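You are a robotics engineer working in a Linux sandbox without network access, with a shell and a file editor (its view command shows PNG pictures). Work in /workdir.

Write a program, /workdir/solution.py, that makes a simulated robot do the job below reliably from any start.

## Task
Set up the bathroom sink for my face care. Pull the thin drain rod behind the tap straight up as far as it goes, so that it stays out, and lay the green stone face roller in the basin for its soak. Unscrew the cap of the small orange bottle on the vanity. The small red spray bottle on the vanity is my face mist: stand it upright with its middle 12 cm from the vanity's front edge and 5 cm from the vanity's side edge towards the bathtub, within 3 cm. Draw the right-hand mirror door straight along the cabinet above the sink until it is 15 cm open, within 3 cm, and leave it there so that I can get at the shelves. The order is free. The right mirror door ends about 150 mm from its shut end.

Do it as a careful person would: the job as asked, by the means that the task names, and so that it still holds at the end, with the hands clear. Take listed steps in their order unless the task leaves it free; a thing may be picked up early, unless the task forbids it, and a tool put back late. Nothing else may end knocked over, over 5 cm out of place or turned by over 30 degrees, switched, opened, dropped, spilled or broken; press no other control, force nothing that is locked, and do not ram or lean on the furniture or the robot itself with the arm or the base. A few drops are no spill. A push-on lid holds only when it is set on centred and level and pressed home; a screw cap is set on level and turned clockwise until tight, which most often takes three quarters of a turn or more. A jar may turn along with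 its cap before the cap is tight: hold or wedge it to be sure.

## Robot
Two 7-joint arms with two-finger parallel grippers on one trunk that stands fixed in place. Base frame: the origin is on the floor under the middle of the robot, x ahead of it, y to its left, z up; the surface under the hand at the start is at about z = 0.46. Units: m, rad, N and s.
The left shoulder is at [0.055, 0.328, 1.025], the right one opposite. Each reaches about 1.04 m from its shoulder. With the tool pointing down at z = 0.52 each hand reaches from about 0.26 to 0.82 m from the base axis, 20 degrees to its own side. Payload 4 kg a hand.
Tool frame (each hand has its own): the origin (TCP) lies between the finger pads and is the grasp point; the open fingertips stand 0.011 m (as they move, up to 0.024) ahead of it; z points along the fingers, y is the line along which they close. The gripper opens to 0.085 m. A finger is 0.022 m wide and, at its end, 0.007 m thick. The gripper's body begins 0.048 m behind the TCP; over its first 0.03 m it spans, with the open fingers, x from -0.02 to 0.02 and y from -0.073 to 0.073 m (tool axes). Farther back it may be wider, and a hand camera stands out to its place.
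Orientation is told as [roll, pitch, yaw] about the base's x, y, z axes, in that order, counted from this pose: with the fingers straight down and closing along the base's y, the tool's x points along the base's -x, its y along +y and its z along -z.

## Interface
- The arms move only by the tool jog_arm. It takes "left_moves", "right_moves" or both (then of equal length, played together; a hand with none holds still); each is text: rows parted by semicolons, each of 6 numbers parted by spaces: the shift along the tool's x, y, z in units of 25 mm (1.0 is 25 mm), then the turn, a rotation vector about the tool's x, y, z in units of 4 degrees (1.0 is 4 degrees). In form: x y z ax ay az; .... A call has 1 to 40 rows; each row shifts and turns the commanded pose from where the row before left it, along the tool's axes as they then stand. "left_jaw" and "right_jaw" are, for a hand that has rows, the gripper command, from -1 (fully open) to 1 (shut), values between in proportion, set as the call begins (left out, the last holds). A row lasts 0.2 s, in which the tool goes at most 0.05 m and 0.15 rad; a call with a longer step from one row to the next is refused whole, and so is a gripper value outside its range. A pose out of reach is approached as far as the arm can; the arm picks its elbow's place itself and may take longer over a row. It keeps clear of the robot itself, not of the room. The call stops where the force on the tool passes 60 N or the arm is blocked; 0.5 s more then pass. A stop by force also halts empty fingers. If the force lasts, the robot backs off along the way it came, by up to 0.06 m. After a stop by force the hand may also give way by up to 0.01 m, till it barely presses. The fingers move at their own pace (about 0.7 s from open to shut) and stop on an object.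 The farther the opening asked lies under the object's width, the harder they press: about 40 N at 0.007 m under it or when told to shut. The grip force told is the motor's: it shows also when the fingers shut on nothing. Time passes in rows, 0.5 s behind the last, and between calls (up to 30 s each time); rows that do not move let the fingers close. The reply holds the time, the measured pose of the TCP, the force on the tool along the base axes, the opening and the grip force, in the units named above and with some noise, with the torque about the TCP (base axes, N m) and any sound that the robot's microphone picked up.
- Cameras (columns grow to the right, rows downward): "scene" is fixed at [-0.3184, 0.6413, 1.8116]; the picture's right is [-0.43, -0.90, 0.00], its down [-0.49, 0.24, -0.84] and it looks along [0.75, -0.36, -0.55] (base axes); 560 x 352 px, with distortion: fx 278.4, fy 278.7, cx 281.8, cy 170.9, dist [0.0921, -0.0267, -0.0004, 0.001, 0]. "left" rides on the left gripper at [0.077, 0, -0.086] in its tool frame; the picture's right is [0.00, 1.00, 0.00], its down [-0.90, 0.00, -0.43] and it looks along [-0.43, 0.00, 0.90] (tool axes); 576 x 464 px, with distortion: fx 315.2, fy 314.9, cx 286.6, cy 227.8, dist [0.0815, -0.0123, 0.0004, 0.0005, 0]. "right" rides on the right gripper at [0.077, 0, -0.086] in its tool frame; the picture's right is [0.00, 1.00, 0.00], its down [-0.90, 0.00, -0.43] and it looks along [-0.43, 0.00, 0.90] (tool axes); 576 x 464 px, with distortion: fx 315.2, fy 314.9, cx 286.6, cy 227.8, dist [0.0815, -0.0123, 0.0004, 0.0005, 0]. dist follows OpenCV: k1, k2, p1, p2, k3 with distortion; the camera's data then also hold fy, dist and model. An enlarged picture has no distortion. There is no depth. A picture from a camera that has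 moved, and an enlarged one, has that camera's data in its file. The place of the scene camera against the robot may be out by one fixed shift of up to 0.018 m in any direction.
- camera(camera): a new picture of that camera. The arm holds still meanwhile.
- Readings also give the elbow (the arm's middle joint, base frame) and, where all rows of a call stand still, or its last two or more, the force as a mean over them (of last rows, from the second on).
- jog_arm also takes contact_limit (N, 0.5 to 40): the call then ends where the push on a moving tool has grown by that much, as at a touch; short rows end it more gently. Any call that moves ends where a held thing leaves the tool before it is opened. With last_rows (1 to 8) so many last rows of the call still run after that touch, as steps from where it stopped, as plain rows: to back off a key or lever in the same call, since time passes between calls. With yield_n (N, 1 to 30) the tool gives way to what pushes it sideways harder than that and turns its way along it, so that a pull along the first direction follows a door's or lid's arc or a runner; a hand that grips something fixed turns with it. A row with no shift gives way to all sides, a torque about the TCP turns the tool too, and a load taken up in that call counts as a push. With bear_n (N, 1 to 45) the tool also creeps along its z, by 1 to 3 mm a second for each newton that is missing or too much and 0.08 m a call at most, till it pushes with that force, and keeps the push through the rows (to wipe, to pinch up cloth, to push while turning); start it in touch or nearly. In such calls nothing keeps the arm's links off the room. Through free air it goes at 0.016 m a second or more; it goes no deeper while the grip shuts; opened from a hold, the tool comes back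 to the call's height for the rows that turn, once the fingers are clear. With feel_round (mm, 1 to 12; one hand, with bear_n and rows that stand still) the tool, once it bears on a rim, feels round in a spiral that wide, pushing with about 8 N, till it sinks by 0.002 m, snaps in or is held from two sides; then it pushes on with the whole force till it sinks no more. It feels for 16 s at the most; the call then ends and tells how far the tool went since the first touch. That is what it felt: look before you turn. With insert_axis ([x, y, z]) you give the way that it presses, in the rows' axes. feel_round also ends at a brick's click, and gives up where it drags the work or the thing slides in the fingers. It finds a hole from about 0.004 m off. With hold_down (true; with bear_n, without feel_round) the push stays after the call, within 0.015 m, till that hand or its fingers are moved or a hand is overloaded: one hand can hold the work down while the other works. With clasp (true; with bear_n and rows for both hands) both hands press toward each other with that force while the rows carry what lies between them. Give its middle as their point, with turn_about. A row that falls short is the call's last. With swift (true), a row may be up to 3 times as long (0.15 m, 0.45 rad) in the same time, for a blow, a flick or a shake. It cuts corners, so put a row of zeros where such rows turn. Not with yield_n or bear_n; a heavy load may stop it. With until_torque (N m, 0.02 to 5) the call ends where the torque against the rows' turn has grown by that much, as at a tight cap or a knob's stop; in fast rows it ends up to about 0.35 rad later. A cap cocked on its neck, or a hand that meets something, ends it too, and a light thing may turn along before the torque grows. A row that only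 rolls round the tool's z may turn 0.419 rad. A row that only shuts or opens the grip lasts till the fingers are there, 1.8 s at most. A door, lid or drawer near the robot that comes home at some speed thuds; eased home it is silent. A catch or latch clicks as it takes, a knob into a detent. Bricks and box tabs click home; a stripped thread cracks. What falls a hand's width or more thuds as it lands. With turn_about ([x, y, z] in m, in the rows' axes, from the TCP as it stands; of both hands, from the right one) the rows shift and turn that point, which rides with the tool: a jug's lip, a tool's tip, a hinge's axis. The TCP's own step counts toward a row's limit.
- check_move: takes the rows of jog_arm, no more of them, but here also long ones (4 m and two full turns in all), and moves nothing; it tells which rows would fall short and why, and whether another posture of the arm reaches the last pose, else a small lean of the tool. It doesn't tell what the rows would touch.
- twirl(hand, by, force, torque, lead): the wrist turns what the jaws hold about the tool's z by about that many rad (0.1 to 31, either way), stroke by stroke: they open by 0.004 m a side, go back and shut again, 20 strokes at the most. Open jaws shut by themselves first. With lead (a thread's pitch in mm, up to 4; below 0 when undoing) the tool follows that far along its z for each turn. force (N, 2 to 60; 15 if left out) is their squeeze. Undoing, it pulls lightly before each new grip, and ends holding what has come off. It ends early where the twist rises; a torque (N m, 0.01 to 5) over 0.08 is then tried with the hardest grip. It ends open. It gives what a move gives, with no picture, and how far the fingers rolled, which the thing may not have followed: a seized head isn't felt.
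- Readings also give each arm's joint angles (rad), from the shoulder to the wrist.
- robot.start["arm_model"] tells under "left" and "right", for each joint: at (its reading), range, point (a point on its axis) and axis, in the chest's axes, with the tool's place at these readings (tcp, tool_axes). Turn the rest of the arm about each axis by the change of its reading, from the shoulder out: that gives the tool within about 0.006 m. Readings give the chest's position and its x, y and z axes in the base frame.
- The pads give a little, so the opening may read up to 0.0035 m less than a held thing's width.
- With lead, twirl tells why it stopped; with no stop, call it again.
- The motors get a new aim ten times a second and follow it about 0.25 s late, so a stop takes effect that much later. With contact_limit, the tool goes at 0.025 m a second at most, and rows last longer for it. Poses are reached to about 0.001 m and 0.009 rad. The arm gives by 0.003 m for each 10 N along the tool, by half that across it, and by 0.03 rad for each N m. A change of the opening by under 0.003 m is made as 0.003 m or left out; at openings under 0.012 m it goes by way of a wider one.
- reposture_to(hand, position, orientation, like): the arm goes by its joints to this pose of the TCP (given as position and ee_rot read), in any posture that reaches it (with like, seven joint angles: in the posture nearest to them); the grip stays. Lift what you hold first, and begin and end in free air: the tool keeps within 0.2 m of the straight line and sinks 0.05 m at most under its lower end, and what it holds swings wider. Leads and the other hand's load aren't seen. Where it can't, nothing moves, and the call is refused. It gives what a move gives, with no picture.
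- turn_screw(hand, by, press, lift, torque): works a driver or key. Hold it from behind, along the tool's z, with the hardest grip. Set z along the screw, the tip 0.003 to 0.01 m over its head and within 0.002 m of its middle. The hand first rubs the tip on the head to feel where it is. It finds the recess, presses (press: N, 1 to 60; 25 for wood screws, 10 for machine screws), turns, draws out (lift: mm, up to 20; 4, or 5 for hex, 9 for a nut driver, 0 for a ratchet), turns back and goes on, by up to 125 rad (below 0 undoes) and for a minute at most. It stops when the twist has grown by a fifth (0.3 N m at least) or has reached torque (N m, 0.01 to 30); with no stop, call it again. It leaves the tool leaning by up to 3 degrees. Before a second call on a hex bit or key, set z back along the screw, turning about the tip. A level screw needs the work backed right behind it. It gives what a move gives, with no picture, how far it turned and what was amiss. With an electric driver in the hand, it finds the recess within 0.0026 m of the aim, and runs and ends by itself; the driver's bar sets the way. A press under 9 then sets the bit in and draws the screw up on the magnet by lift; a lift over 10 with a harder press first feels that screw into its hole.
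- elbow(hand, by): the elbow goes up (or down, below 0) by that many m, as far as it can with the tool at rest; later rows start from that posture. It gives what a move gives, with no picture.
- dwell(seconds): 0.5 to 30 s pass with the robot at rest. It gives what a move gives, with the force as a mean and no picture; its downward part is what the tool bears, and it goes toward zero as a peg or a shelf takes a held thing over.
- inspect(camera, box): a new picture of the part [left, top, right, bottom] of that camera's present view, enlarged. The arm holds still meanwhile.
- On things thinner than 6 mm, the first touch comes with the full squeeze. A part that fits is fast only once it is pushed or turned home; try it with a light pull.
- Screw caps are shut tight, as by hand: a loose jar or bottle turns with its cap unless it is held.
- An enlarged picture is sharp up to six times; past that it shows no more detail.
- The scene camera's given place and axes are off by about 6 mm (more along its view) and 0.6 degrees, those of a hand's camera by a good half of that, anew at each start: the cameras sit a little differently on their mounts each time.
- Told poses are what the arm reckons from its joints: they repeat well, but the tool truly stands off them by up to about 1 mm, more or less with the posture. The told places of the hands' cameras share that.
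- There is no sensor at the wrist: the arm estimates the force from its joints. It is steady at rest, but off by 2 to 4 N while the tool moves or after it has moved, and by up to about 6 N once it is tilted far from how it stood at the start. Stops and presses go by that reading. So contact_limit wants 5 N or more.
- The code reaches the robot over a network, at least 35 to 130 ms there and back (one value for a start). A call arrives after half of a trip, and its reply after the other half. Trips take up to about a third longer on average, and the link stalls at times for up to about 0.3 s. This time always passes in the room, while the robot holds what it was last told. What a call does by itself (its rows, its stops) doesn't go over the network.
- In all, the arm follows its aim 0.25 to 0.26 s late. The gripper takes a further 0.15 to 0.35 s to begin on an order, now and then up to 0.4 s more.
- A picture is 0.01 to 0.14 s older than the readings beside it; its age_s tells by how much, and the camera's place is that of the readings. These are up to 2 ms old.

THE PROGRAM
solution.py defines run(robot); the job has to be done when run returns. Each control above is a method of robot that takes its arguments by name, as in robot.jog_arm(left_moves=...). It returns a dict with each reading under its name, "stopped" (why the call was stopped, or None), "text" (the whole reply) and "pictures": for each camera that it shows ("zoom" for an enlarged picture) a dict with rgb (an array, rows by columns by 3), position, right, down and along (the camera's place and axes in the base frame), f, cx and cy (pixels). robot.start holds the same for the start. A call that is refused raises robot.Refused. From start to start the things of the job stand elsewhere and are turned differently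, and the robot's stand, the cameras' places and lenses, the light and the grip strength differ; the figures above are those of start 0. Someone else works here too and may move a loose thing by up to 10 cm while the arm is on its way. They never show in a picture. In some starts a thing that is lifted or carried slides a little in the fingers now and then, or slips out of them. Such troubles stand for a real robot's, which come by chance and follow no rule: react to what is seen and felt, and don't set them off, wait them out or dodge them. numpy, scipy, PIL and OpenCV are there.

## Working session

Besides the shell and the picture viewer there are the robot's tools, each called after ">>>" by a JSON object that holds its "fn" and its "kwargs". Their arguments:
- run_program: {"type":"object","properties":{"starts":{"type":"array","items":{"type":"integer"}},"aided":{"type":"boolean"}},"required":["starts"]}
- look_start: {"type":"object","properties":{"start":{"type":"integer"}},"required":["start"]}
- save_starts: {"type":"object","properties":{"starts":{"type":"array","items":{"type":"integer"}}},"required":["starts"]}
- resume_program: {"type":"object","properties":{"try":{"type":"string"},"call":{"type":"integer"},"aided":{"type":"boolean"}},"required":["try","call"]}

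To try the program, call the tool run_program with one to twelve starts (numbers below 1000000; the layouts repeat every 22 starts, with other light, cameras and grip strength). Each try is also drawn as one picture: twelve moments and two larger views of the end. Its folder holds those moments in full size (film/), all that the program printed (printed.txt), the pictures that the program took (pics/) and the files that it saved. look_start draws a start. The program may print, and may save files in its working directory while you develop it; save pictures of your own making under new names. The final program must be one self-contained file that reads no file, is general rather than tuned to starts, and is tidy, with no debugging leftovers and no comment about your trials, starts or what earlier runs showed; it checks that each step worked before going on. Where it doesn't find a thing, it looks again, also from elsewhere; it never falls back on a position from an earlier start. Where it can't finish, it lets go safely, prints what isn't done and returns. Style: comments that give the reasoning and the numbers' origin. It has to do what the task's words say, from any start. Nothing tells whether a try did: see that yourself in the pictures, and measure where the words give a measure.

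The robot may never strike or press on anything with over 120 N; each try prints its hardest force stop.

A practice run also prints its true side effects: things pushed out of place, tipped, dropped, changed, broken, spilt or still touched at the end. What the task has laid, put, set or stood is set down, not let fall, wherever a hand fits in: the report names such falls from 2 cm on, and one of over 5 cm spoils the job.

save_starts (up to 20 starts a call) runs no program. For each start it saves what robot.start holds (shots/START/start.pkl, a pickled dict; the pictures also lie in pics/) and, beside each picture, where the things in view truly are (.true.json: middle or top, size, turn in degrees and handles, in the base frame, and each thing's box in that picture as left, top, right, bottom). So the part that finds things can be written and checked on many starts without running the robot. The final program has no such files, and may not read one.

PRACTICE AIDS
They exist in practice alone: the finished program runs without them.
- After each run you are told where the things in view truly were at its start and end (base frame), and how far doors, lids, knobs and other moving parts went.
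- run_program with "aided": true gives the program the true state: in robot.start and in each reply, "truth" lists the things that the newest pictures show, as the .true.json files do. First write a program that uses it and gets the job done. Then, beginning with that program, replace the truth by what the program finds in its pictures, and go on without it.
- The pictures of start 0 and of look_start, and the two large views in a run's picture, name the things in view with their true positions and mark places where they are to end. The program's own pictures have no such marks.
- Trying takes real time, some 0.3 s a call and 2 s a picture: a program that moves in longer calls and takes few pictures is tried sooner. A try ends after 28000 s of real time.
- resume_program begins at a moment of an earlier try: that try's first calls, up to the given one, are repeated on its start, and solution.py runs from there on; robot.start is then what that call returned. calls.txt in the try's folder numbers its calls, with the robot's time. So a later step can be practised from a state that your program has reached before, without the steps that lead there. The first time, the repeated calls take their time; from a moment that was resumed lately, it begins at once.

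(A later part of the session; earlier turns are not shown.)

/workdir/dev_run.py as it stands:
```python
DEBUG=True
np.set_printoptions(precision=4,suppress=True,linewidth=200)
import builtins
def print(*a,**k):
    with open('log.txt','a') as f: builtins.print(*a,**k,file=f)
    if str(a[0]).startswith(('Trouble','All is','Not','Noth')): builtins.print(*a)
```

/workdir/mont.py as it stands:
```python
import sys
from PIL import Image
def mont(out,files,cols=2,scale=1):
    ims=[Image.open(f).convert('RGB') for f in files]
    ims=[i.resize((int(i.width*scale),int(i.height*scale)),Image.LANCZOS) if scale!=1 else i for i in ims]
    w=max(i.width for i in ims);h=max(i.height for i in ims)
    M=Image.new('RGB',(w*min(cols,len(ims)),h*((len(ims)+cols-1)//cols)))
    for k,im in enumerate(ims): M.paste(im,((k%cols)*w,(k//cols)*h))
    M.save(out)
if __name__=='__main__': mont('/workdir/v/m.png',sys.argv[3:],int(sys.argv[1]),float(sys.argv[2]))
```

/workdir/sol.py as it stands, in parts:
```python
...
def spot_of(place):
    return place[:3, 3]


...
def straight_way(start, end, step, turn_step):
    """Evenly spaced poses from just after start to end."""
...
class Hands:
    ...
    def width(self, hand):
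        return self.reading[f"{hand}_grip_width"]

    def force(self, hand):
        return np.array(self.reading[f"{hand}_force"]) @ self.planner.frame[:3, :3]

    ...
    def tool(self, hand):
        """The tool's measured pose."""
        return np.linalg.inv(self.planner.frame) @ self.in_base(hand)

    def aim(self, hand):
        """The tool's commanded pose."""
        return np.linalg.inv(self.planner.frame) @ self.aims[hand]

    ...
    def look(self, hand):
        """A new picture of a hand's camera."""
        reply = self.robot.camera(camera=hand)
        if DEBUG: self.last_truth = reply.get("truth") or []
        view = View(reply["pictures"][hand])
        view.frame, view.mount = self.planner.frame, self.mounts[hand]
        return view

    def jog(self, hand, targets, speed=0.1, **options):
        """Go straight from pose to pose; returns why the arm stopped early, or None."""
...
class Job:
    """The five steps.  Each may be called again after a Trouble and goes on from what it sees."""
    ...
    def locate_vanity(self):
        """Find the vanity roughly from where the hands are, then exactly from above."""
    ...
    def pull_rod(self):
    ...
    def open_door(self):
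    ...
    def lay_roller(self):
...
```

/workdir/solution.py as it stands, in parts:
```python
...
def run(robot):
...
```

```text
truly, at the end (base frame, m): pop-up drain rod middle [0.779, 0.559, 0.899], slid to 0.02 (shut 0.0, open 0.02); jade face roller middle [0.635, 0.393, 0.718], turned 135.0 degrees; bathroom sink top [0.646, 0.408, 0.706], turned 45.0 degrees; right mirror door middle [0.7, 0.582, 1.505], slid to 0.1474 (shut 0.0, open 0.27); travel shower gel middle [0.825, 0.17, 0.869], turned -25.0 degrees; face mist bottle middle [0.37, 0.516, 0.87], turned -25.0 degrees; vanity far corner top [0.364, 0.513, 0.829], turned 45.0 degrees; travel sun lotion middle [0.823, 0.534, 1.365], turned -37.0 degrees; travel shampoo middle [0.855, 0.498, 1.365], turned -54.0 degrees; hand soap pump middle [0.557, 0.631, 0.997], slid to -0.0 (shut 0.0, open 0.014); travel sun lotion cap middle [0.823, 0.534, 1.403], turned -37.0 degrees; beard wash pump middle [0.889, 0.43, 0.997], slid to -0.0 (shut 0.0, open 0.014); travel shampoo cap middle [0.855, 0.498, 1.403], turned -54.0 degrees; hair dryer plug middle [0.954, 0.452, 1.156], turned -45.0 degrees; travel shower gel cap middle [0.613, 0.18, 0.837], turned 81.0 degrees; face mist spray button middle [0.37, 0.516, 0.919], slid to -0.0 (shut 0.0, open 0.005)
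truly, parts that move: pop-up drain rod slides from 0 (shut) to 20 (open) mm: -0 at the start, -0 to 20 on the way, 20 at the end; right mirror door slides from 0 (shut) to 270 (open) mm: 0 at the start, 0 to 147.4 on the way, 147.4 at the end; hand soap pump slides from 0 (shut) to 14 (open) mm: -0 at the start, -0 to -0 on the way, -0 at the end; face mist spray button slides from 0 (shut) to 5 (open) mm: -0 at the start, -0 to -0 on the way, -0 at the end; body lotion pump slides from 0 (shut) to 14 (open) mm: -0 at the start, -0 to -0 on the way, -0 at the end; beard wash pump slides from 0 (shut) to 14 (open) mm: -0 at the start, -0 to -0 on the way, -0 at the end; water spray trigger turns from 0 (shut) to 22 (open) degrees: -0 at the start, -0 to -0 on the way, -0 at the end; cold sink handle turns from 0 (shut) to 70 (open) degrees: 0 at the start, 0 to 0 on the way, 0 at the end
All is done.

start 160: the program ran to its end; ended at 368 s after 233 calls; force stops 0; side effects: none; picture: runs/049_start160/film.png
truly, at the start (base frame, m): jade face roller middle [0.596, 0.224, 0.838], turned 135.0 degrees; bathroom sink top [0.575, 0.479, 0.706], turned 45.0 degrees; right mirror door middle [0.734, 0.549, 1.505], slid to 0.0 (shut 0.0, open 0.27); travel shower gel middle [0.677, 0.25, 0.869], turned -77.0 degrees; face mist bottle middle [0.411, 0.715, 0.87], turned -25.0 degrees; vanity far corner top [0.293, 0.583, 0.829], turned 45.0 degrees; shower curtain middle [0.269, 0.918, 1.027], its own corners [[0.141, 0.832, 0.2], [0.402, 1.036, 0.193], [0.341, 1.069, 1.85], [0.17, 0.898, 1.85]], 4% lying open; face mist spray button middle [0.411, 0.715, 0.919], slid to -0.0 (shut 0.0, open 0.005); hand soap pump middle [0.486, 0.702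, 0.997], slid to -0.0 (shut 0.0, open 0.014); body lotion pump middle [0.482, 0.788, 1.047], slid to -0.0 (shut 0.0, open 0.014); hand soap bottle middle [0.485, 0.711, 0.899], turned 5.0 degrees; body lotion bottle middle [0.486, 0.793, 0.924], turned -40.0 degrees
truly, at the end (base frame, m): pop-up drain rod middle [0.708, 0.63, 0.899], slid to 0.02 (shut 0.0, open 0.02); jade face roller middle [0.565, 0.465, 0.718], turned -45.0 degrees; bathroom sink top [0.575, 0.479, 0.706], turned 45.0 degrees; right mirror door middle [0.628, 0.654, 1.505], slid to 0.1497 (shut 0.0, open 0.27); travel shower gel middle [0.677, 0.248, 0.869], turned -68.0 degrees; face mist bottle middle [0.301, 0.589, 0.87], turned -25.0 degrees; vanity far corner top [0.293, 0.583, 0.829], turned 45.0 degrees; travel sun lotion middle [0.753, 0.604, 1.365], turned -37.0 degrees; travel hair mask middle [0.715, 0.641, 1.365], turned -34.0 degrees; travel shampoo middle [0.784, 0.569, 1.365], turned -54.0 degrees; hand soap pump middle [0.486, 0.702, 0.997], slid to -0.0 (shut 0.0, open 0.014); travel sun lotion cap middle [0.753, 0.604, 1.403], turned -37.0 degrees; travel hair mask cap middle [0.715, 0.641, 1.403], turned -34.0 degrees; beard wash pump middle [0.819, 0.501, 0.997], slid to -0.0 (shut 0.0, open 0.014); hair dryer plug middle [0.884, 0.523, 1.156], turned -45.0 degrees; water spray trigger middle [0.84, 0.395, 0.96], turned to -0.0 degrees (shut 0.0, open 22.0)
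truly, parts that move: right mirror door slides from 0 (shut) to 270 (open) mm: 0 at the start, 0 to 149.7 on the way, 149.7 at the end; face mist spray button slides from 0 (shut) to 5 (open) mm: -0 at the start, -0 to -0 on the way, -0 at the end; hand soap pump slides from 0 (shut) to 14 (open) mm: -0 at the start, -0 to -0 on the way, -0 at the end; body lotion pump slides from 0 (shut) to 14 (open) mm: -0 at the start, -0 to -0 on the way, -0 at the end; hot sink handle turns from 0 (shut) to 70 (open) degrees: 0 at the start, 0 to 0 on the way, 0 at the end; cold sink handle turns from 0 (shut) to 70 (open) degrees: 0 at the start, 0 to 0 on the way, 0 at the end; beard wash pump slides from 0 (shut) to 14 (open) mm: -0 at the start, -0 to -0 on the way, -0 at the end; perfume spray button slides from 0 (shut) to 5 (open) mm: -0 at the start, -0 to -0 on the way, -0 at the end
Trouble with the orange bottle: no clear posture reaches it.
All is done.

start 161: the program ran to its end; ended at 451 s after 283 calls; force stops 0; side effects: none; picture: runs/049_start161/film.png
truly, at the start (base frame, m): pop-up drain rod middle [0.849, 0.489, 0.879], slid to -0.0 (shut 0.0, open 0.02); jade face roller middle [0.714, 0.093, 0.838], turned -15.0 degrees; bathroom sink top [0.716, 0.337, 0.706], turned 45.0 degrees; right mirror door middle [0.875, 0.407, 1.505], slid to 0.0 (shut 0.0, open 0.27); travel shower gel middle [0.897, 0.092, 0.869], turned 110.0 degrees; face mist bottle middle [0.552, 0.573, 0.87], turned -25.0 degrees; vanity far corner top [0.435, 0.442, 0.829], turned 45.0 degrees; hand soap pump middle [0.627, 0.561, 0.997], slid to -0.0 (shut 0.0, open 0.014); face mist spray button middle [0.552, 0.573, 0.919], slid to -0.0 (shut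 0.0, open 0.005); body lotion pump middle [0.623, 0.646, 1.047], slid to -0.0 (shut 0.0, open 0.014); hand soap bottle middle [0.626, 0.57, 0.899], turned 5.0 degrees
truly, at the end (base frame, m): pop-up drain rod middle [0.849, 0.489, 0.899], slid to 0.02 (shut 0.0, open 0.02); jade face roller middle [0.705, 0.323, 0.718], turned -45.0 degrees; bathroom sink top [0.716, 0.337, 0.706], turned 45.0 degrees; right mirror door middle [0.77, 0.512, 1.505], slid to 0.1485 (shut 0.0, open 0.27); travel shower gel middle [0.899, 0.091, 0.869], turned 113.0 degrees; face mist bottle middle [0.441, 0.447, 0.87], turned 4.0 degrees; vanity far corner top [0.435, 0.442, 0.829], turned 45.0 degrees; hand soap pump middle [0.627, 0.561, 0.997], slid to -0.0 (shut 0.0, open 0.014); travel sun lotion middle [0.894, 0.463, 1.365], turned -37.0 degrees; travel shampoo middle [0.926, 0.427, 1.365], turned -54.0 degrees; travel sun lotion cap middle [0.894, 0.463, 1.403], turned -37.0 degrees; travel shower gel cap middle [0.557, 0.217, 0.837], turned 156.0 degrees; travel shampoo cap middle [0.926, 0.427, 1.403], turned -54.0 degrees; beard wash pump middle [0.96, 0.36, 0.997], slid to -0.0 (shut 0.0, open 0.014); face mist spray button middle [0.441, 0.447, 0.919], slid to -0.0 (shut 0.0, open 0.005); hair dryer plug middle [1.025, 0.382, 1.156], turned -45.0 degrees
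truly, parts that move: pop-up drain rod slides from 0 (shut) to 20 (open) mm: -0 at the start, -0 to 20 on the way, 20 at the end; right mirror door slides from 0 (shut) to 270 (open) mm: 0 at the start, 0 to 148.5 on the way, 148.5 at the end; hand soap pump slides from 0 (shut) to 14 (open) mm: -0 at the start, -0 to -0 on the way, -0 at the end; face mist spray button slides from 0 (shut) to 5 (open) mm: -0 at the start, -0 to -0 on the way, -0 at the end; body lotion pump slides from 0 (shut) to 14 (open) mm: -0 at the start, -0 to -0 on the way, -0 at the end; beard wash pump slides from 0 (shut) to 14 (open) mm: -0 at the start, -0 to -0 on the way, -0 at the end; water spray trigger turns from 0 (shut) to 22 (open) degrees: -0 at the start, -0 to -0 on the way, -0 at the end; outlet reset button slides from 0 (shut) to 3 (open) mm: -0 at the start, -0 to -0 on the way, -0 at the end
All is done.

start 162: the program ran to its end; ended at 394 s after 240 calls; force stops 0; side effects: none; picture: runs/049_start162/film.png
truly, at the start (base frame, m): pop-up drain rod middle [0.796, 0.445, 0.879], slid to -0.0 (shut 0.0, open 0.02); jade face roller middle [0.417, 0.287, 0.838], turned -104.0 degrees; bathroom sink top [0.595, 0.432, 0.706], turned 0.0 degrees; right mirror door middle [0.757, 0.369, 1.505], slid to 0.0 (shut 0.0, open 0.27); travel shower gel middle [0.489, 0.163, 0.869], turned 82.0 degrees; face mist bottle middle [0.646, 0.715, 0.87], turned -70.0 degrees; vanity far corner top [0.47, 0.705, 0.829], turned 0.0 degrees; travel shower gel cap middle [0.489, 0.163, 0.907], turned 82.0 degrees; air freshener can middle [0.676, -0.268, 1.305], turned -89.0 degrees; mousse can middle [0.677, -0.201, 1.3], turned -101.0 degrees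; hair dryer middle [0.688, -0.386, 1.005], turned -90.0 degrees; body lotion bottle middle [0.697, -0.441, 1.293], turned -80.0 degrees; foot balm tube middle [0.674, -0.539, 1.282], turned -77.0 degrees; fuchsia lipstick cap middle [0.685, -0.1, 1.02], turned 0.0 degrees; fuchsia lipstick middle [0.685, -0.1, 0.995], turned 0.0 degrees; water spray trigger middle [0.723, 0.185, 0.96], turned to -0.0 degrees (shut 0.0, open 22.0)
truly, at the end (base frame, m): pop-up drain rod middle [0.796, 0.445, 0.899], slid to 0.02 (shut 0.0, open 0.02); jade face roller middle [0.583, 0.409, 0.719], turned -88.0 degrees; bathroom sink top [0.595, 0.432, 0.706], turned 0.0 degrees; right mirror door middle [0.757, 0.516, 1.505], slid to 0.1471 (shut 0.0, open 0.27); travel shower gel middle [0.489, 0.162, 0.869], turned 81.0 degrees; face mist bottle middle [0.479, 0.703, 0.87], turned -70.0 degrees; vanity far corner top [0.47, 0.705, 0.829], turned 0.0 degrees; air freshener can middle [0.676, -0.268, 1.305], turned -89.0 degrees; beard wash pump middle [0.783, 0.275, 0.997], slid to -0.0 (shut 0.0, open 0.014); hand soap pump middle [0.69, 0.653, 0.997], slid to -0.0 (shut 0.0, open 0.014); hair dryer plug middle [0.845, 0.245, 1.156], turned -90.0 degrees; mousse can middle [0.677, -0.201, 1.3], turned -101.0 degrees; body lotion bottle middle [0.697, -0.441, 1.293], turned -80.0 degrees; hair dryer middle [0.688, -0.386, 1.005], turned -90.0 degrees; water spray trigger middle [0.723, 0.185, 0.96], turned to -0.0 degrees (shut 0.0, open 22.0); foot balm tube middle [0.674, -0.539, 1.282], turned -77.0 degrees
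truly, parts that move: pop-up drain rod slides from 0 (shut) to 20 (open) mm: -0 at the start, -0 to 20 on the way, 20 at the end; right mirror door slides from 0 (shut) to 270 (open) mm: 0 at the start, 0 to 147.1 on the way, 147.1 at the end; water spray trigger turns from 0 (shut) to 22 (open) degrees: -0 at the start, -0 to -0 on the way, -0 at the end; beard wash pump slides from 0 (shut) to 14 (open) mm: -0 at the start, -0 to -0 on the way, -0 at the end; hand soap pump slides from 0 (shut) to 14 (open) mm: -0 at the start, -0 to -0 on the way, -0 at the end; cold sink handle turns from 0 (shut) to 70 (open) degrees: 0 at the start, 0 to 0 on the way, 0 at the end; hot sink handle turns from 0 (shut) to 70 (open) degrees: 0 at the start, 0 to 0 on the way, 0 at the end; body lotion pump slides from 0 (shut) to 14 (open) mm: -0 at the start, -0 to -0 on the way, -0 at the end
Trouble with the face roller: the left hand ended 135 mm off its aim (stopped in row 12 (left hand): the held thing left the tool; the commanded pose is now the measured one).
All is done.

start 164: the program ran to its end; ended at 439 s after 287 calls; force stops 0; side effects: none; picture: runs/049_start164/film.png
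truly, at the start (base frame, m): pop-up drain rod middle [0.849, 0.489, 0.879], slid to -0.0 (shut 0.0, open 0.02); jade face roller middle [0.738, 0.083, 0.838], turned 135.0 degrees; bathroom sink top [0.716, 0.337, 0.706], turned 45.0 degrees; right mirror door middle [0.875, 0.407, 1.505], slid to 0.0 (shut 0.0, open 0.27); travel shower gel middle [0.9, 0.114, 0.869], turned 18.0 degrees; face mist bottle middle [0.552, 0.573, 0.87], turned -25.0 degrees; vanity far corner top [0.435, 0.442, 0.829], turned 45.0 degrees; hand soap pump middle [0.627, 0.561, 0.997], slid to -0.0 (shut 0.0, open 0.014); face mist spray button middle [0.552, 0.573, 0.919], slid to -0.0 (shut 0.0, open 0.005); body lotion pump middle [0.623, 0.646, 1.047], slid to -0.0 (shut 0.0, open 0.014); hand soap bottle middle [0.626, 0.57, 0.899], turned 5.0 degrees
truly, at the end (base frame, m): pop-up drain rod middle [0.849, 0.489, 0.899], slid to 0.02 (shut 0.0, open 0.02); jade face roller middle [0.747, 0.3, 0.725], turned 176.0 degrees; bathroom sink top [0.716, 0.337, 0.706], turned 45.0 degrees; right mirror door middle [0.77, 0.512, 1.505], slid to 0.1482 (shut 0.0, open 0.27); travel shower gel middle [0.901, 0.113, 0.869], turned 23.0 degrees; face mist bottle middle [0.442, 0.449, 0.87], turned 3.0 degrees; hand soap pump middle [0.627, 0.561, 0.997], slid to -0.0 (shut 0.0, open 0.014); beard wash pump middle [0.96, 0.36, 0.997], slid to -0.0 (shut 0.0, open 0.014); throat spray bottle middle [0.733, 0.617, 1.357], turned -56.0 degrees; travel shower gel cap middle [0.629, 0.144, 0.837], turned 80.0 degrees; face mist spray button middle [0.442, 0.449, 0.919], slid to -0.0 (shut 0.0, open 0.005); hair dryer plug middle [1.025, 0.382, 1.156], turned -45.0 degrees; body lotion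 pump middle [0.623, 0.646, 1.047], slid to -0.0 (shut 0.0, open 0.014); cold sink handle middle [0.869, 0.422, 0.888], turned to 0.0 degrees (shut 0.0, open 70.0); hot sink handle middle [0.783, 0.509, 0.888], turned to 0.0 degrees (shut 0.0, open 70.0); water spray trigger middle [0.982, 0.254, 0.96], turned to -0.0 degrees (shut 0.0, open 22.0)
truly, parts that move: pop-up drain rod slides from 0 (shut) to 20 (open) mm: -0 at the start, -0 to 20 on the way, 20 at the end; right mirror door slides from 0 (shut) to 270 (open) mm: 0 at the start, 0 to 148.2 on the way, 148.2 at the end; hand soap pump slides from 0 (shut) to 14 (open) mm: -0 at the start, -0 to -0 on the way, -0 at the end; face mist spray button slides from 0 (shut) to 5 (open) mm: -0 at the start, -0 to -0 on the way, -0 at the end; body lotion pump slides from 0 (shut) to 14 (open) mm: -0 at the start, -0 to -0 on the way, -0 at the end; beard wash pump slides from 0 (shut) to 14 (open) mm: -0 at the start, -0 to -0 on the way, -0 at the end; water spray trigger turns from 0 (shut) to 22 (open) degrees: -0 at the start, -0 to -0 on the way, -0 at the end; cold sink handle turns from 0 (shut) to 70 (open) degrees: 0 at the start, 0 to 0 on the way, 0 at the end
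Trouble with the face roller: the left hand ended 168 mm off its aim (stopped in row 11 (left hand): the held thing left the tool; the commanded pose is now the measured one).
All is done.

start 165: the program ran to its end; ended at 454 s after 310 calls; force stops 0; side effects: none; picture: runs/049_start165/film.png
truly, at the start (base frame, m): pop-up drain rod middle [0.846, 0.445, 0.879], slid to -0.0 (shut 0.0, open 0.02); jade face roller middle [0.48, 0.237, 0.838], turned 90.0 degrees; bathroom sink top [0.645, 0.432, 0.706], turned 0.0 degrees; right mirror door middle [0.807, 0.369, 1.505], slid to 0.0 (shut 0.0, open 0.27); travel shower gel middle [0.613, 0.14, 0.869], turned 175.0 degrees; face mist bottle middle [0.696, 0.715, 0.87], turned -70.0 degrees; vanity far corner top [0.52, 0.705, 0.829], turned 0.0 degrees; travel shower gel cap middle [0.613, 0.14, 0.907], turned 175.0 degrees; air freshener can middle [0.726, -0.268, 1.305], turned -89.0 degrees; hand sanitizer bottle middle [0.749, -0.352, 1.283], turned -80.0 degrees; mousse can middle [0.727, -0.201, 1.3], turned -101.0 degrees; body lotion bottle middle [0.747, -0.441, 1.293], turned -80.0 degrees; hair dryer middle [0.738, -0.386, 1.005], turned -90.0 degrees; foot balm tube middle [0.724, -0.539, 1.282], turned -77.0 degrees; hand sanitizer pump middle [0.742, -0.354, 1.378], slid to -0.0 (shut 0.0, open 0.014)
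truly, at the end (base frame, m): pop-up drain rod middle [0.846, 0.445, 0.899], slid to 0.02 (shut 0.0, open 0.02); jade face roller middle [0.648, 0.384, 0.724], turned 113.0 degrees; bathroom sink top [0.645, 0.432, 0.706], turned 0.0 degrees; right mirror door middle [0.807, 0.516, 1.505], slid to 0.1473 (shut 0.0, open 0.27); travel shower gel middle [0.612, 0.136, 0.869], turned 175.0 degrees; face mist bottle middle [0.535, 0.702, 0.87], turned -72.0 degrees; vanity far corner top [0.52, 0.705, 0.829], turned 0.0 degrees; beard wash pump middle [0.833, 0.275, 0.997], slid to -0.0 (shut 0.0, open 0.014); hair dryer plug middle [0.895, 0.245, 1.156], turned -90.0 degrees; hand soap pump middle [0.74, 0.653, 0.997], slid to -0.0 (shut 0.0, open 0.014); water spray trigger middle [0.773, 0.185, 0.96], turned to -0.0 degrees (shut 0.0, open 22.0); curling iron plug middle [0.898, 0.245, 1.07], turned -90.0 degrees; travel shower gel cap middle [0.507, 0.25, 0.837], turned -131.0 degrees; cold sink handle middle [0.813, 0.384, 0.888], turned to 0.0 degrees (shut 0.0, open 70.0); air freshener can middle [0.726, -0.268, 1.305], turned -89.0 degrees; hand sanitizer bottle middle [0.749, -0.352, 1.283], turned -80.0 degrees
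truly, parts that move: pop-up drain rod slides from 0 (shut) to 20 (open) mm: -0 at the start, -0 to 20 on the way, 20 at the end; right mirror door slides from 0 (shut) to 270 (open) mm: 0 at the start, 0 to 147.3 on the way, 147.3 at the end; hand sanitizer pump slides from 0 (shut) to 14 (open) mm: -0 at the start, -0 to -0 on the way, -0 at the end; water spray trigger turns from 0 (shut) to 22 (open) degrees: -0 at the start, -0 to -0 on the way, -0 at the end; beard wash pump slides from 0 (shut) to 14 (open) mm: -0 at the start, -0 to -0 on the way, -0 at the end; hand soap pump slides from 0 (shut) to 14 (open) mm: -0 at the start, -0 to -0 on the way, -0 at the end; body lotion pump slides from 0 (shut) to 14 (open) mm: -0 at the start, -0 to -0 on the way, -0 at the end; hot sink handle turns from 0 (shut) to 70 (open) degrees: 0 at the start, 0 to 0 on the way, 0 at the end
Trouble with the face roller: the left hand ended 186 mm off its aim (stopped in row 10 (left hand): the held thing left the tool; the commanded pose is now the measured one).
All is done.

start 170: the program ran to its end; ended at 366 s after 230 calls; force stops 0; side effects: none; picture: runs/049_start170/film.png
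truly, at the start (base frame, m): pop-up drain rod middle [0.796, 0.445, 0.879], slid to -0.0 (shut 0.0, open 0.02); jade face roller middle [0.43, 0.237, 0.838], turned 90.0 degrees; bathroom sink top [0.595, 0.432, 0.706], turned 0.0 degrees; right mirror door middle [0.757, 0.369, 1.505], slid to 0.0 (shut 0.0, open 0.27); travel shower gel middle [0.485, 0.204, 0.869], turned 117.0 degrees; face mist bottle middle [0.646, 0.715, 0.87], turned -70.0 degrees; vanity far corner top [0.47, 0.705, 0.829], turned 0.0 degrees; travel shower gel cap middle [0.485, 0.204, 0.907], turned 117.0 degrees; air freshener can middle [0.676, -0.268, 1.305], turned -89.0 degrees; hand sanitizer bottle middle [0.699, -0.352, 1.283], turned -80.0 degrees; mousse can middle [0.677, -0.201, 1.3], turned -101.0 degrees; hair dryer middle [0.688, -0.386, 1.005], turned -90.0 degrees; body lotion bottle middle [0.697, -0.441, 1.293], turned -80.0 degrees; foot balm tube middle [0.674, -0.539, 1.282], turned -77.0 degrees; water spray trigger middle [0.723, 0.185, 0.96], turned to -0.0 degrees (shut 0.0, open 22.0); spray starch can middle [0.744, -0.265, 1.31], turned -92.0 degrees
truly, at the end (base frame, m): pop-up drain rod middle [0.796, 0.445, 0.899], slid to 0.02 (shut 0.0, open 0.02); jade face roller middle [0.577, 0.429, 0.718], turned 90.0 degrees; bathroom sink top [0.595, 0.432, 0.706], turned 0.0 degrees; right mirror door middle [0.757, 0.519, 1.505], slid to 0.1495 (shut 0.0, open 0.27); travel shower gel middle [0.486, 0.204, 0.869], turned 116.0 degrees; face mist bottle middle [0.478, 0.705, 0.87], turned -70.0 degrees; vanity far corner top [0.47, 0.705, 0.829], turned 0.0 degrees; air freshener can middle [0.676, -0.268, 1.305], turned -89.0 degrees; beard wash pump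 middle [0.783, 0.275, 0.997], slid to -0.0 (shut 0.0, open 0.014); hand soap pump middle [0.69, 0.653, 0.997], slid to -0.0 (shut 0.0, open 0.014); hair dryer plug middle [0.845, 0.245, 1.156], turned -90.0 degrees; mousse can middle [0.677, -0.201, 1.3], turned -101.0 degrees; hair dryer middle [0.688, -0.386, 1.005], turned -90.0 degrees; body lotion bottle middle [0.697, -0.441, 1.293], turned -80.0 degrees; water spray trigger middle [0.723, 0.185, 0.96], turned to -0.0 degrees (shut 0.0, open 22.0); foot balm tube middle [0.674, -0.539, 1.282], turned -77.0 degrees
truly, parts that move: pop-up drain rod slides from 0 (shut) to 20 (open) mm: -0 at the start, -0 to 20 on the way, 20 at the end; right mirror door slides from 0 (shut) to 270 (open) mm: 0 at the start, 0 to 149.5 on the way, 149.5 at the end; water spray trigger turns from 0 (shut) to 22 (open) degrees: -0 at the start, -0 to -0 on the way, -0 at the end; beard wash pump slides from 0 (shut) to 14 (open) mm: -0 at the start, -0 to -0 on the way, -0 at the end; hand soap pump slides from 0 (shut) to 14 (open) mm: -0 at the start, -0 to -0 on the way, -0 at the end; cold sink handle turns from 0 (shut) to 70 (open) degrees: 0 at the start, 0 to 0 on the way, 0 at the end; hot sink handle turns from 0 (shut) to 70 (open) degrees: 0 at the start, 0 to 0 on the way, 0 at the end; body lotion pump slides from 0 (shut) to 14 (open) mm: -0 at the start, -0 to -0 on the way, -0 at the end
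All is done.

start 172: the program ran to its end; ended at 339 s after 224 calls; force stops 0; side effects: none; picture: runs/049_start172/film.png
truly, at the start (base frame, m): pop-up drain rod middle [0.708, 0.63, 0.879], slid to -0.0 (shut 0.0, open 0.02); jade face roller middle [0.529, 0.263, 0.838], turned 131.0 degrees; bathroom sink top [0.575, 0.479, 0.706], turned 45.0 degrees; right mirror door middle [0.734, 0.549, 1.505], slid to 0.0 (shut 0.0, open 0.27); travel shower gel middle [0.689, 0.241, 0.869], turned -122.0 degrees; face mist bottle middle [0.411, 0.715, 0.87], turned -25.0 degrees; vanity far corner top [0.293, 0.583, 0.829], turned 45.0 degrees; shower curtain middle [0.269, 0.918, 1.027], its own corners [[0.141, 0.832, 0.2], [0.402, 1.036, 0.193], [0.341, 1.069, 1.85], [0.17, 0.898, 1.85]], 4% lying open; face mist spray button middle [0.411, 0.715, 0.919], slid to -0.0 (shut 0.0, open 0.005); hand soap pump middle [0.486, 0.702, 0.997], slid to -0.0 (shut 0.0, open 0.014); body lotion pump middle [0.482, 0.788, 1.047], slid to -0.0 (shut 0.0, open 0.014); hand soap bottle middle [0.485, 0.711, 0.899], turned 5.0 degrees; body lotion bottle middle [0.486, 0.793, 0.924], turned -40.0 degrees
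truly, at the end (base frame, m): pop-up drain rod middle [0.708, 0.63, 0.899], slid to 0.02 (shut 0.0, open 0.02); jade face roller middle [0.563, 0.469, 0.718], turned 135.0 degrees; bathroom sink top [0.575, 0.479, 0.706], turned 45.0 degrees; right mirror door middle [0.629, 0.654, 1.505], slid to 0.1489 (shut 0.0, open 0.27); travel shower gel middle [0.69, 0.241, 0.869], turned -125.0 degrees; face mist bottle middle [0.302, 0.589, 0.87], turned -27.0 degrees; vanity far corner top [0.293, 0.583, 0.829], turned 45.0 degrees; travel sun lotion middle [0.753, 0.604, 1.365], turned -37.0 degrees; hand soap pump middle [0.486, 0.702, 0.997], slid to -0.0 (shut 0.0, open 0.014); travel shampoo middle [0.784, 0.569, 1.365], turned -54.0 degrees; travel shampoo cap middle [0.784, 0.569, 1.403], turned -54.0 degrees; beard wash pump middle [0.819, 0.501, 0.997], slid to -0.0 (shut 0.0, open 0.014); hair dryer plug middle [0.884, 0.523, 1.156], turned -45.0 degrees; face mist spray button middle [0.302, 0.589, 0.919], slid to -0.0 (shut 0.0, open 0.005); water spray trigger middle [0.84, 0.395, 0.96], turned to -0.0 degrees (shut 0.0, open 22.0); cold sink handle middle [0.728, 0.563, 0.888], turned to 0.0 degrees (shut 0.0, open 70.0)
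truly, parts that move: pop-up drain rod slides from 0 (shut) to 20 (open) mm: -0 at the start, -0 to 20 on the way, 20 at the end; right mirror door slides from 0 (shut) to 270 (open) mm: 0 at the start, 0 to 148.9 on the way, 148.9 at the end; face mist spray button slides from 0 (shut) to 5 (open) mm: -0 at the start, -0 to -0 on the way, -0 at the end; hand soap pump slides from 0 (shut) to 14 (open) mm: -0 at the start, -0 to -0 on the way, -0 at the end; body lotion pump slides from 0 (shut) to 14 (open) mm: -0 at the start, -0 to -0 on the way, -0 at the end; hot sink handle turns from 0 (shut) to 70 (open) degrees: 0 at the start, 0 to 0 on the way, 0 at the end; cold sink handle turns from 0 (shut) to 70 (open) degrees: 0 at the start, 0 to 0 on the way, 0 at the end; water spray trigger turns from 0 (shut) to 22 (open) degrees: -0 at the start, -0 to -0 on the way, -0 at the end
All is done.

start 175: the program ran to its end; ended at 372 s after 222 calls; force stops 0; side effects: none; picture: runs/049_start175/film.png
truly, at the start (base frame, m): pop-up drain rod middle [0.746, 0.445, 0.879], slid to -0.0 (shut 0.0, open 0.02); jade face roller middle [0.384, 0.266, 0.838], turned 82.0 degrees; bathroom sink top [0.545, 0.432, 0.706], turned 0.0 degrees; right mirror door middle [0.707, 0.369, 1.505], slid to 0.0 (shut 0.0, open 0.27); travel shower gel middle [0.429, 0.129, 0.869], turned 10.0 degrees; face mist bottle middle [0.596, 0.715, 0.87], turned -70.0 degrees; vanity far corner top [0.42, 0.705, 0.829], turned 0.0 degrees; hair dryer switch middle [0.627, -0.343, 1.021], slid to 0.0 (shut 0.0, open 0.018); travel shower gel cap middle [0.429, 0.129, 0.907], turned 10.0 degrees; air freshener can middle [0.626, -0.268, 1.305], turned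 -89.0 degrees; hair dryer middle [0.638, -0.386, 1.005], turned -90.0 degrees; mousse can middle [0.627, -0.201, 1.3], turned -101.0 degrees; water spray trigger middle [0.673, 0.185, 0.96], turned to -0.0 degrees (shut 0.0, open 22.0); beard wash pump middle [0.733, 0.275, 0.997], slid to -0.0 (shut 0.0, open 0.014); bulb carton middle [0.69, -0.55, 1.011], turned -90.0 degrees; coil hair tie middle [0.612, -0.045, 0.974], turned 80.0 degrees
truly, at the end (base frame, m): pop-up drain rod middle [0.746, 0.445, 0.899], slid to 0.02 (shut 0.0, open 0.02); jade face roller middle [0.528, 0.429, 0.718], turned 90.0 degrees; bathroom sink top [0.545, 0.432, 0.706], turned 0.0 degrees; right mirror door middle [0.707, 0.517, 1.505], slid to 0.1479 (shut 0.0, open 0.27); travel shower gel middle [0.43, 0.129, 0.869], turned 9.0 degrees; face mist bottle middle [0.428, 0.704, 0.87], turned -70.0 degrees; vanity far corner top [0.42, 0.705, 0.829], turned 0.0 degrees; hair dryer switch middle [0.627, -0.343, 1.021], slid to 0.0 (shut 0.0, open 0.018); air freshener can middle [0.626, -0.268, 1.305], turned -89.0 degrees; hair dryer middle [0.638, -0.386, 1.005], turned -90.0 degrees; travel sun lotion middle [0.76, 0.395, 1.365], turned -82.0 degrees; mousse can middle [0.627, -0.201, 1.3], turned -101.0 degrees; travel shampoo middle [0.757, 0.348, 1.365], turned -99.0 degrees; travel hair mask middle [0.759, 0.448, 1.365], turned -79.0 degrees; beard wash pump middle [0.733, 0.275, 0.997], slid to -0.0 (shut 0.0, open 0.014); travel sun lotion cap middle [0.76, 0.395, 1.403], turned -82.0 degrees
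truly, parts that move: pop-up drain rod slides from 0 (shut) to 20 (open) mm: -0 at the start, -0 to 20 on the way, 20 at the end; right mirror door slides from 0 (shut) to 270 (open) mm: 0 at the start, 0 to 147.9 on the way, 147.9 at the end; hair dryer switch slides from 0 (shut) to 18 (open) mm: 0 at the start, 0 to 0 on the way, 0 at the end; water spray trigger turns from 0 (shut) to 22 (open) degrees: -0 at the start, -0 to -0 on the way, -0 at the end; beard wash pump slides from 0 (shut) to 14 (open) mm: -0 at the start, -0 to -0 on the way, -0 at the end; hand soap pump slides from 0 (shut) to 14 (open) mm: -0 at the start, -0 to -0 on the way, -0 at the end; body lotion pump slides from 0 (shut) to 14 (open) mm: -0 at the start, -0 to -0 on the way, -0 at the end; hot sink handle turns from 0 (shut) to 70 (open) degrees: 0 at the start, 0 to 0 on the way, 0 at the end
All is done.
```

```bash
cd /workdir; cmp solution.py final_048.py && echo same
python3 - <<'E'
import glob,subprocess
fs=[]
for s in (154,156,157,159,160,161,162,164,165,170,172,175):
    p=sorted(glob.glob(f'runs/049_start{s}/pics/*.png'));fs.append(p[-1])
subprocess.run(['python3','mont.py','4','0.66']+fs)
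E
sed -n 68,100p runs/049_start165/calls.txt | cut -c1-120; ls runs/049_start165 runs/049_start165/film
```

```text
same
68 103.4 s jog_arm
69 103.5 s camera
70 104.3 s jog_arm
71 105.6 s jog_arm
72 106.6 s jog_arm
73 108.9 s jog_arm
74 109.7 s jog_arm
75 110.4 s jog_arm
76 111.8 s jog_arm
77 112.7 s jog_arm
78 117.8 s jog_arm
79 119.2 s reposture_to
80 123.6 s reposture_to
81 128.0 s reposture_to
82 129.8 s reposture_to
83 131.2 s jog_arm
84 132.1 s jog_arm
85 132.2 s camera
86 134.4 s reposture_to
87 134.4 s camera
88 137.2 s reposture_to
89 137.2 s camera
90 141.4 s reposture_to
91 142.8 s jog_arm
92 143.8 s jog_arm
93 143.8 s camera
94 146.1 s jog_arm
95 146.2 s camera
96 147.6 s jog_arm
97 147.7 s camera
98 149.2 s jog_arm
99 149.2 s camera
100 150.7 s jog_arm
runs/049_start165:
calls.txt
film
film.png
pics
printed.txt
solution.py

runs/049_start165/film:
00_0s.png
01_30s.png
02_52s.png
03_75s.png
04_100s.png
05_128s.png
06_154s.png
07_201s.png
08_252s.png
09_312s.png
10_388s.png
11_454s.png
```

View /workdir/v/m.png

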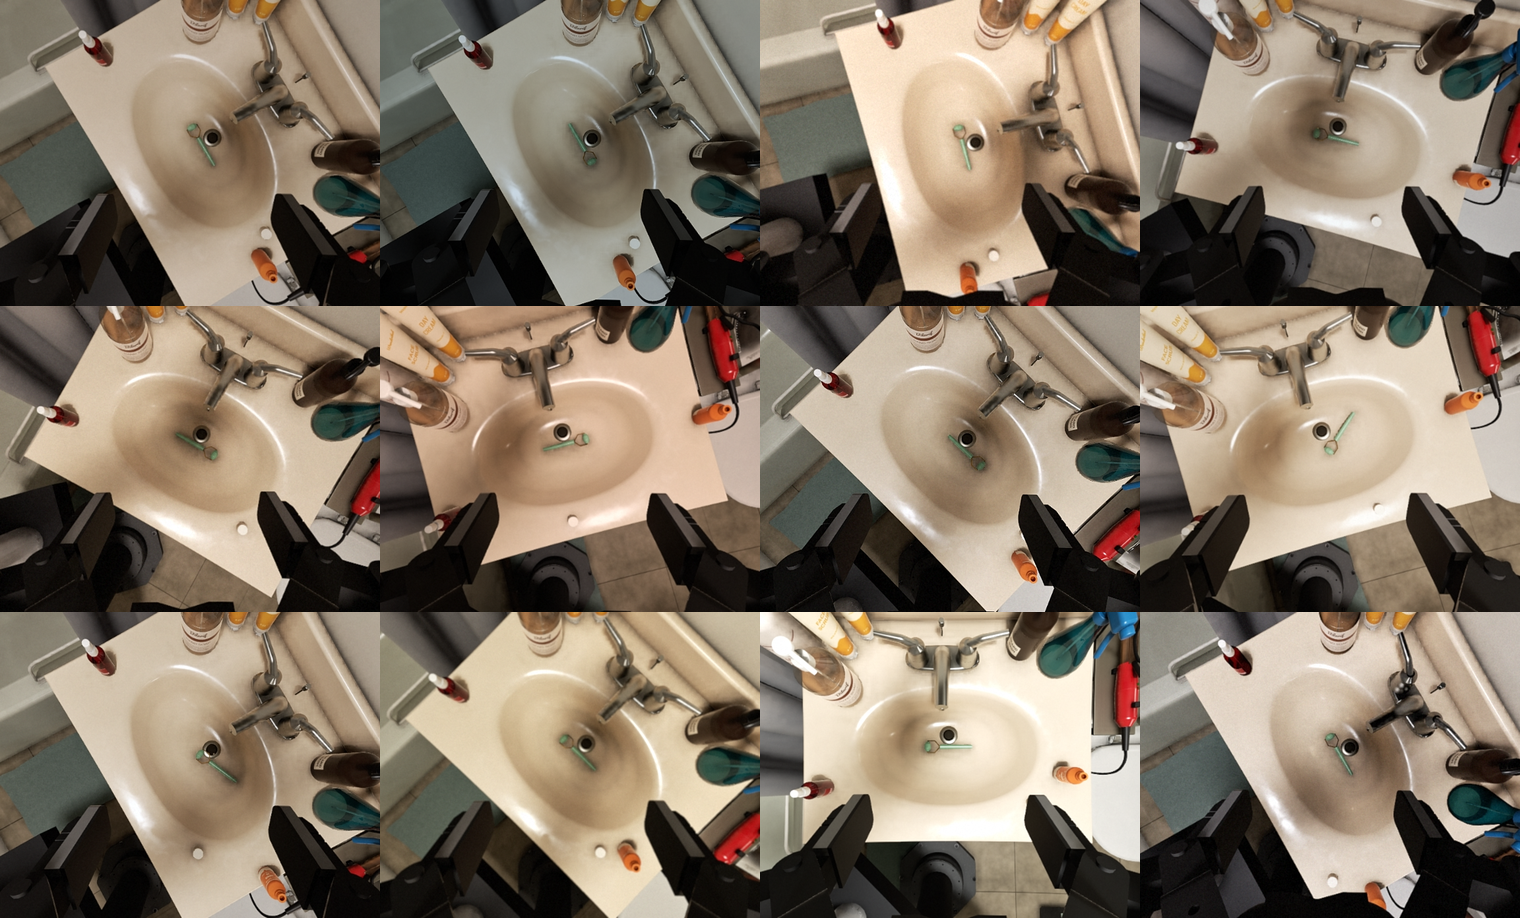

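```bash
cd /workdir; cat x_head.py | head -50; cat x_run.py | head -40; sed -n 60,80p runs/049_start165/calls.txt; grep -l "left the tool" runs/*/log.txt runs/*/printed.txt; grep -h -B3 -A3 "left the tool" runs/*/log.txt | cut -c1-220
```

```text
np.set_printoptions(precision=4,suppress=True,linewidth=200)
class P:
    frame=np.eye(4);stands={}
class H(Hands):
    def __init__(s,robot):
        s.robot=robot;s.planner=P();s.aims={};s.note(robot.start)
        for h in HANDS:s.resync(h)
    def state(s,tag=''):
        r=s.reading;t=s.robot.camera(camera=s.holder).get('truth') or []
        g=[(x['name'][-3:],x['centre'],x['yaw'],x['tilt']) for x in t if 'gel' in x['name']]
        T,Hd=s.turner,s.holder
        print(tag,'T',r[T+'_torque'],r[Hd+'_torque'],'F',r[T+'_force'],'w',r[T+'_grip_width'],r[T+'_grip_force'],g,(r['stopped'] or '')[:60])
        s.g=g;return len(g)==2 and abs(degrees_between(g[0][2],g[1][2]))>3
def rot(tool,point,vec):
    R=Rotation.from_rotvec(vec).as_matrix();return pose(point+R@(tool[:3,3]-point),R@tool[:3,:3])
def run(robot):
    hands=H(robot);hands.planner.frame=level_pose(0.5483,0.4305,-0.0011)
    T=hands.turner=min(HANDS,key=lambda h:hands.tool(h)[2,2]);hands.holder=other_hand(T)
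    def show(tag): print('  ',tag.ljust(7),'w',hands.width(T),hands.tool(T)[:3,3],'F',hands.force(T).round(0),'Tz',hands.reading[T+'_torque'][2],hands.reading[hands.holder+'_torque'][2],'g',hands.reading[T+'_grip_force'])
    grasp=hands.aim(T);grasp=pose(np.r_[grasp[:2,3],TOP+CAP_FOOT+.004+tip_lead(.023)],aimed(heading_of(grasp[:3,0]),90))
    hands.settle(T,grasp);hands.grip(T,0);hands.ease(T);hands.line(T,rolled(hands.aim(T),-30));show('full')
    grasp[:2,3]=hands.tool(T)[:2,3];hands.grip(T,CAP_OPENING)
    for k,(opening,rise,turn) in enumerate([(.021,.009,-12),(.020,.009,-12),(.0215,.009,-12),(.021,.011,-12),(.019,.010,-12),(.021,.009,60)]):
        print(opening,rise)
        hands.settle(T,shifted(rolled(grasp,-30+10*(k%3)),rise*UP));hands.grip(T,opening);show('set')
        rim=hands.aim(T)
        hands.jog(T,[shifted(rim,-.012*UP)],speed=.02);show('press')
        hands.grip(T,0);show('shut')
        hands.jog(T,[shifted(rim,-.026*UP)],speed=.02);show('press')
        hands.jog(T,[rolled(hands.aim(T),turn)]);show('turn')
        hands.ease(T);hands.grip(T,CAP_OPENING)
    hands.state('end')
60 95.6 s reposture_to
61 95.7 s camera
62 98.7 s jog_arm
63 98.7 s camera
64 100.2 s jog_arm
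65 100.3 s camera
66 101.7 s jog_arm
67 101.8 s camera
68 103.4 s jog_arm
69 103.5 s camera
70 104.3 s jog_arm
71 105.6 s jog_arm
72 106.6 s jog_arm
73 108.9 s jog_arm
74 109.7 s jog_arm
75 110.4 s jog_arm
76 111.8 s jog_arm
77 112.7 s jog_arm
78 117.8 s jog_arm
79 119.2 s reposture_to
80 123.6 s reposture_to
runs/034_start14/log.txt
runs/015_start14/printed.txt
runs/034_start14/printed.txt
runs/047_start125/printed.txt
runs/049_start162/printed.txt
runs/049_start164/printed.txt
runs/049_start165/printed.txt
   seen roller [-0.1924 -0.1839  0.829 ] err mm [-2.6 -1.5] t 95.7
   seen roller [-0.1927 -0.1842  0.829 ] err mm [-2.9 -1.9] t 97.5
take roller right 0.0122 [-0.9191 -0.2127  1.4   ] [ 0.0035  0.001  -1.    ] [0.6527 0.7576 0.003 ]
Trouble with the face roller: the right hand ended 250 mm off its aim (stopped in row 6 (right hand): the held thing left the tool; the commanded pose is now the measured one).
in basin None
in basin None
   seen roller [-0.1764 -0.1681  0.829 ] err mm [ 0.  -0.7] t 128.9
```

```bash
cd /workdir; ls runs/049_start165/pics/*.png | sed 's#.*/##' | tr '\n' ' '; P=runs/049_start165/pics; python3 - <<'E'
import glob,subprocess
fs=[]
for s in (162,164,165):
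    p=[x for x in sorted(glob.glob(f'runs/049_start{s}/pics/*.png')) if '/000_' not in x];fs+=p[9:12]
print(fs);subprocess.run(['python3','mont.py','3','0.8']+fs)
E
```

```text
000_left.png 000_right.png 000_scene.png 005_left.png 010_left.png 013_left.png 024_left.png 058_left.png 071_left.png 076_left.png 078_left.png 081_left.png 083_left.png 085_left.png 105_left.png 107_left.png 110_left.png 114_left.png 117_left.png 119_left.png 121_left.png 123_left.png 134_left.png 139_left.png 144_left.png 146_left.png 148_left.png 150_left.png 152_left.png 158_left.png 163_left.png 165_left.png 167_left.png 169_left.png 171_left.png 181_left.png 187_left.png 195_right.png 197_right.png 199_right.png 202_right.png 204_right.png 215_left.png 306_left.png 319_left.png 321_left.png 326_left.png 328_left.png 331_left.png 333_left.png 335_left.png 344_left.png 349_left.png 352_left.png ['runs/049_start162/pics/091_left.png', 'runs/049_start162/pics/093_left.png', 'runs/049_start162/pics/109_left.png', 'runs/049_start164/pics/082_left.png', 'runs/049_start164/pics/084_left.png', 'runs/049_start164/pics/104_left.png', 'runs/049_start165/pics/083_left.png', 'runs/049_start165/pics/085_left.png', 'runs/049_start165/pics/105_left.png']
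```

View /workdir/v/m.png

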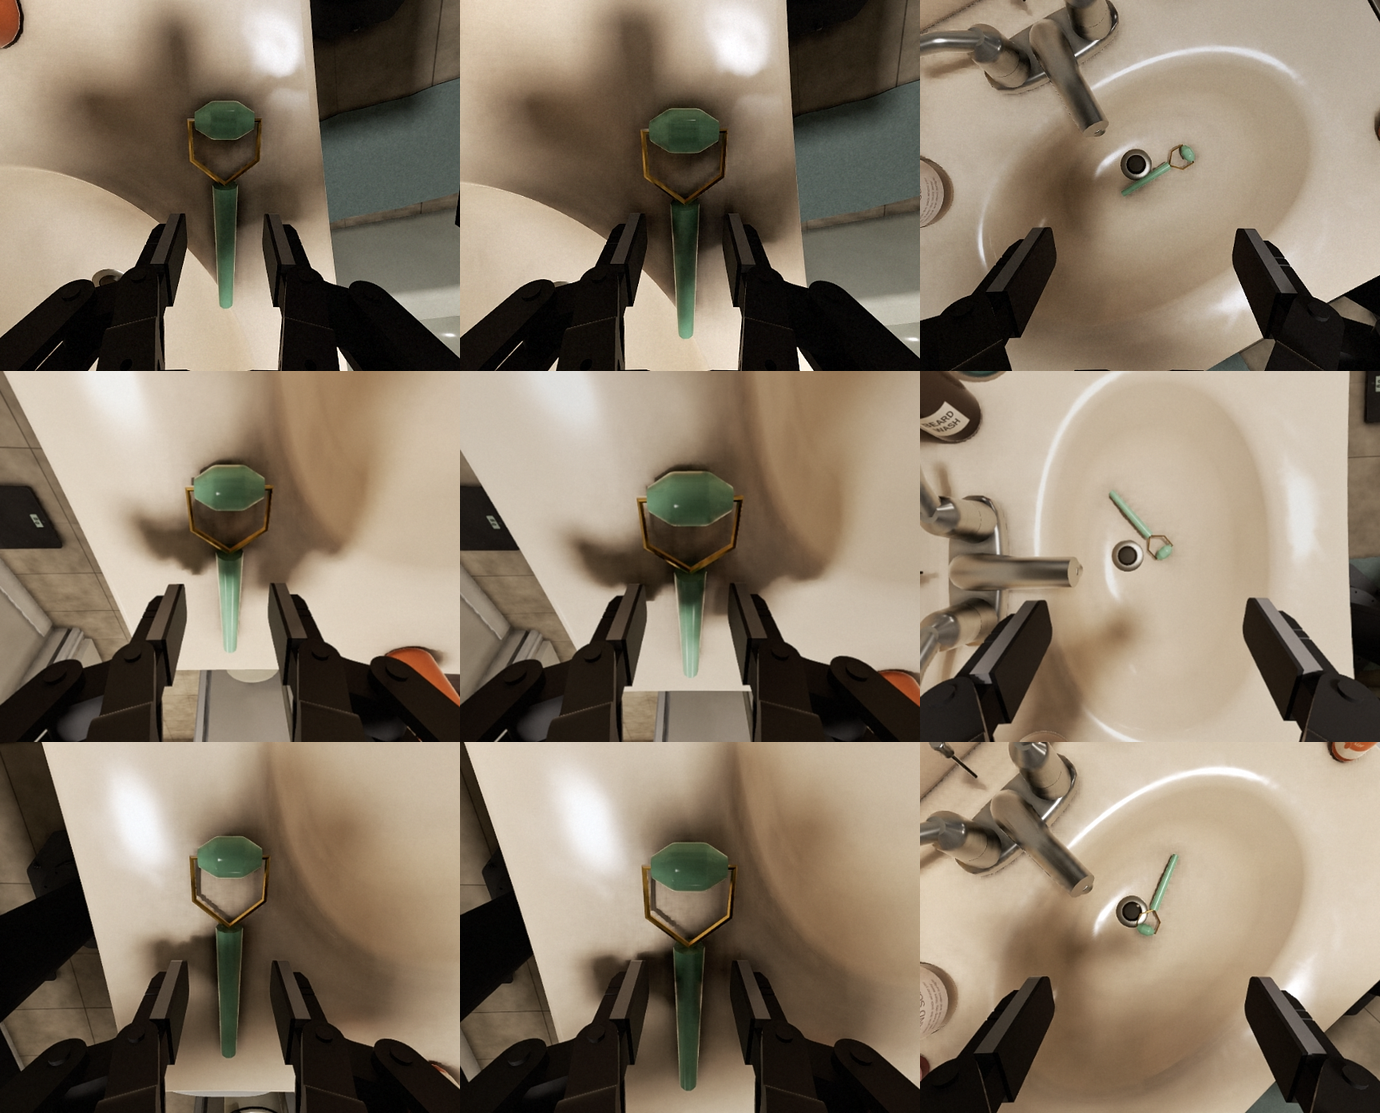

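```bash
cd /workdir; cat > x_slip.py <<'E'
def carry(self, hand, way, beneath, opening):
    hands=self.hands;last=hands.aim(hand);rest=hands.force(hand)
    steps=[]
    for w in way: steps+=straight_way(last,w,0.016,0.12);last=w
    for k in range(0,len(steps),2):
        stopped=hands.jog(hand,steps[k:k+2],speed=0.085)
        hands.look(hand)
        print('piece',k,spot_of(hands.tool(hand)),(hands.force(hand)-rest).round(1),hands.reading[hand+'_torque'],hands.width(hand),hands.reading[hand+'_grip_force'],stopped,hands.reading['clock'])
        if stopped: break
    raise SystemError
Job.carry=carry
def run(robot):
    job=Job(robot);job.TF=None
    job.locate_vanity();job.pull_rod();job.open_door()
    try: job.lay_roller()
    except SystemError: builtins.print('probe only: the job is not attempted')
E
cat sol.py dev_run.py x_slip.py > solution.py
```

```text
(no output)
```

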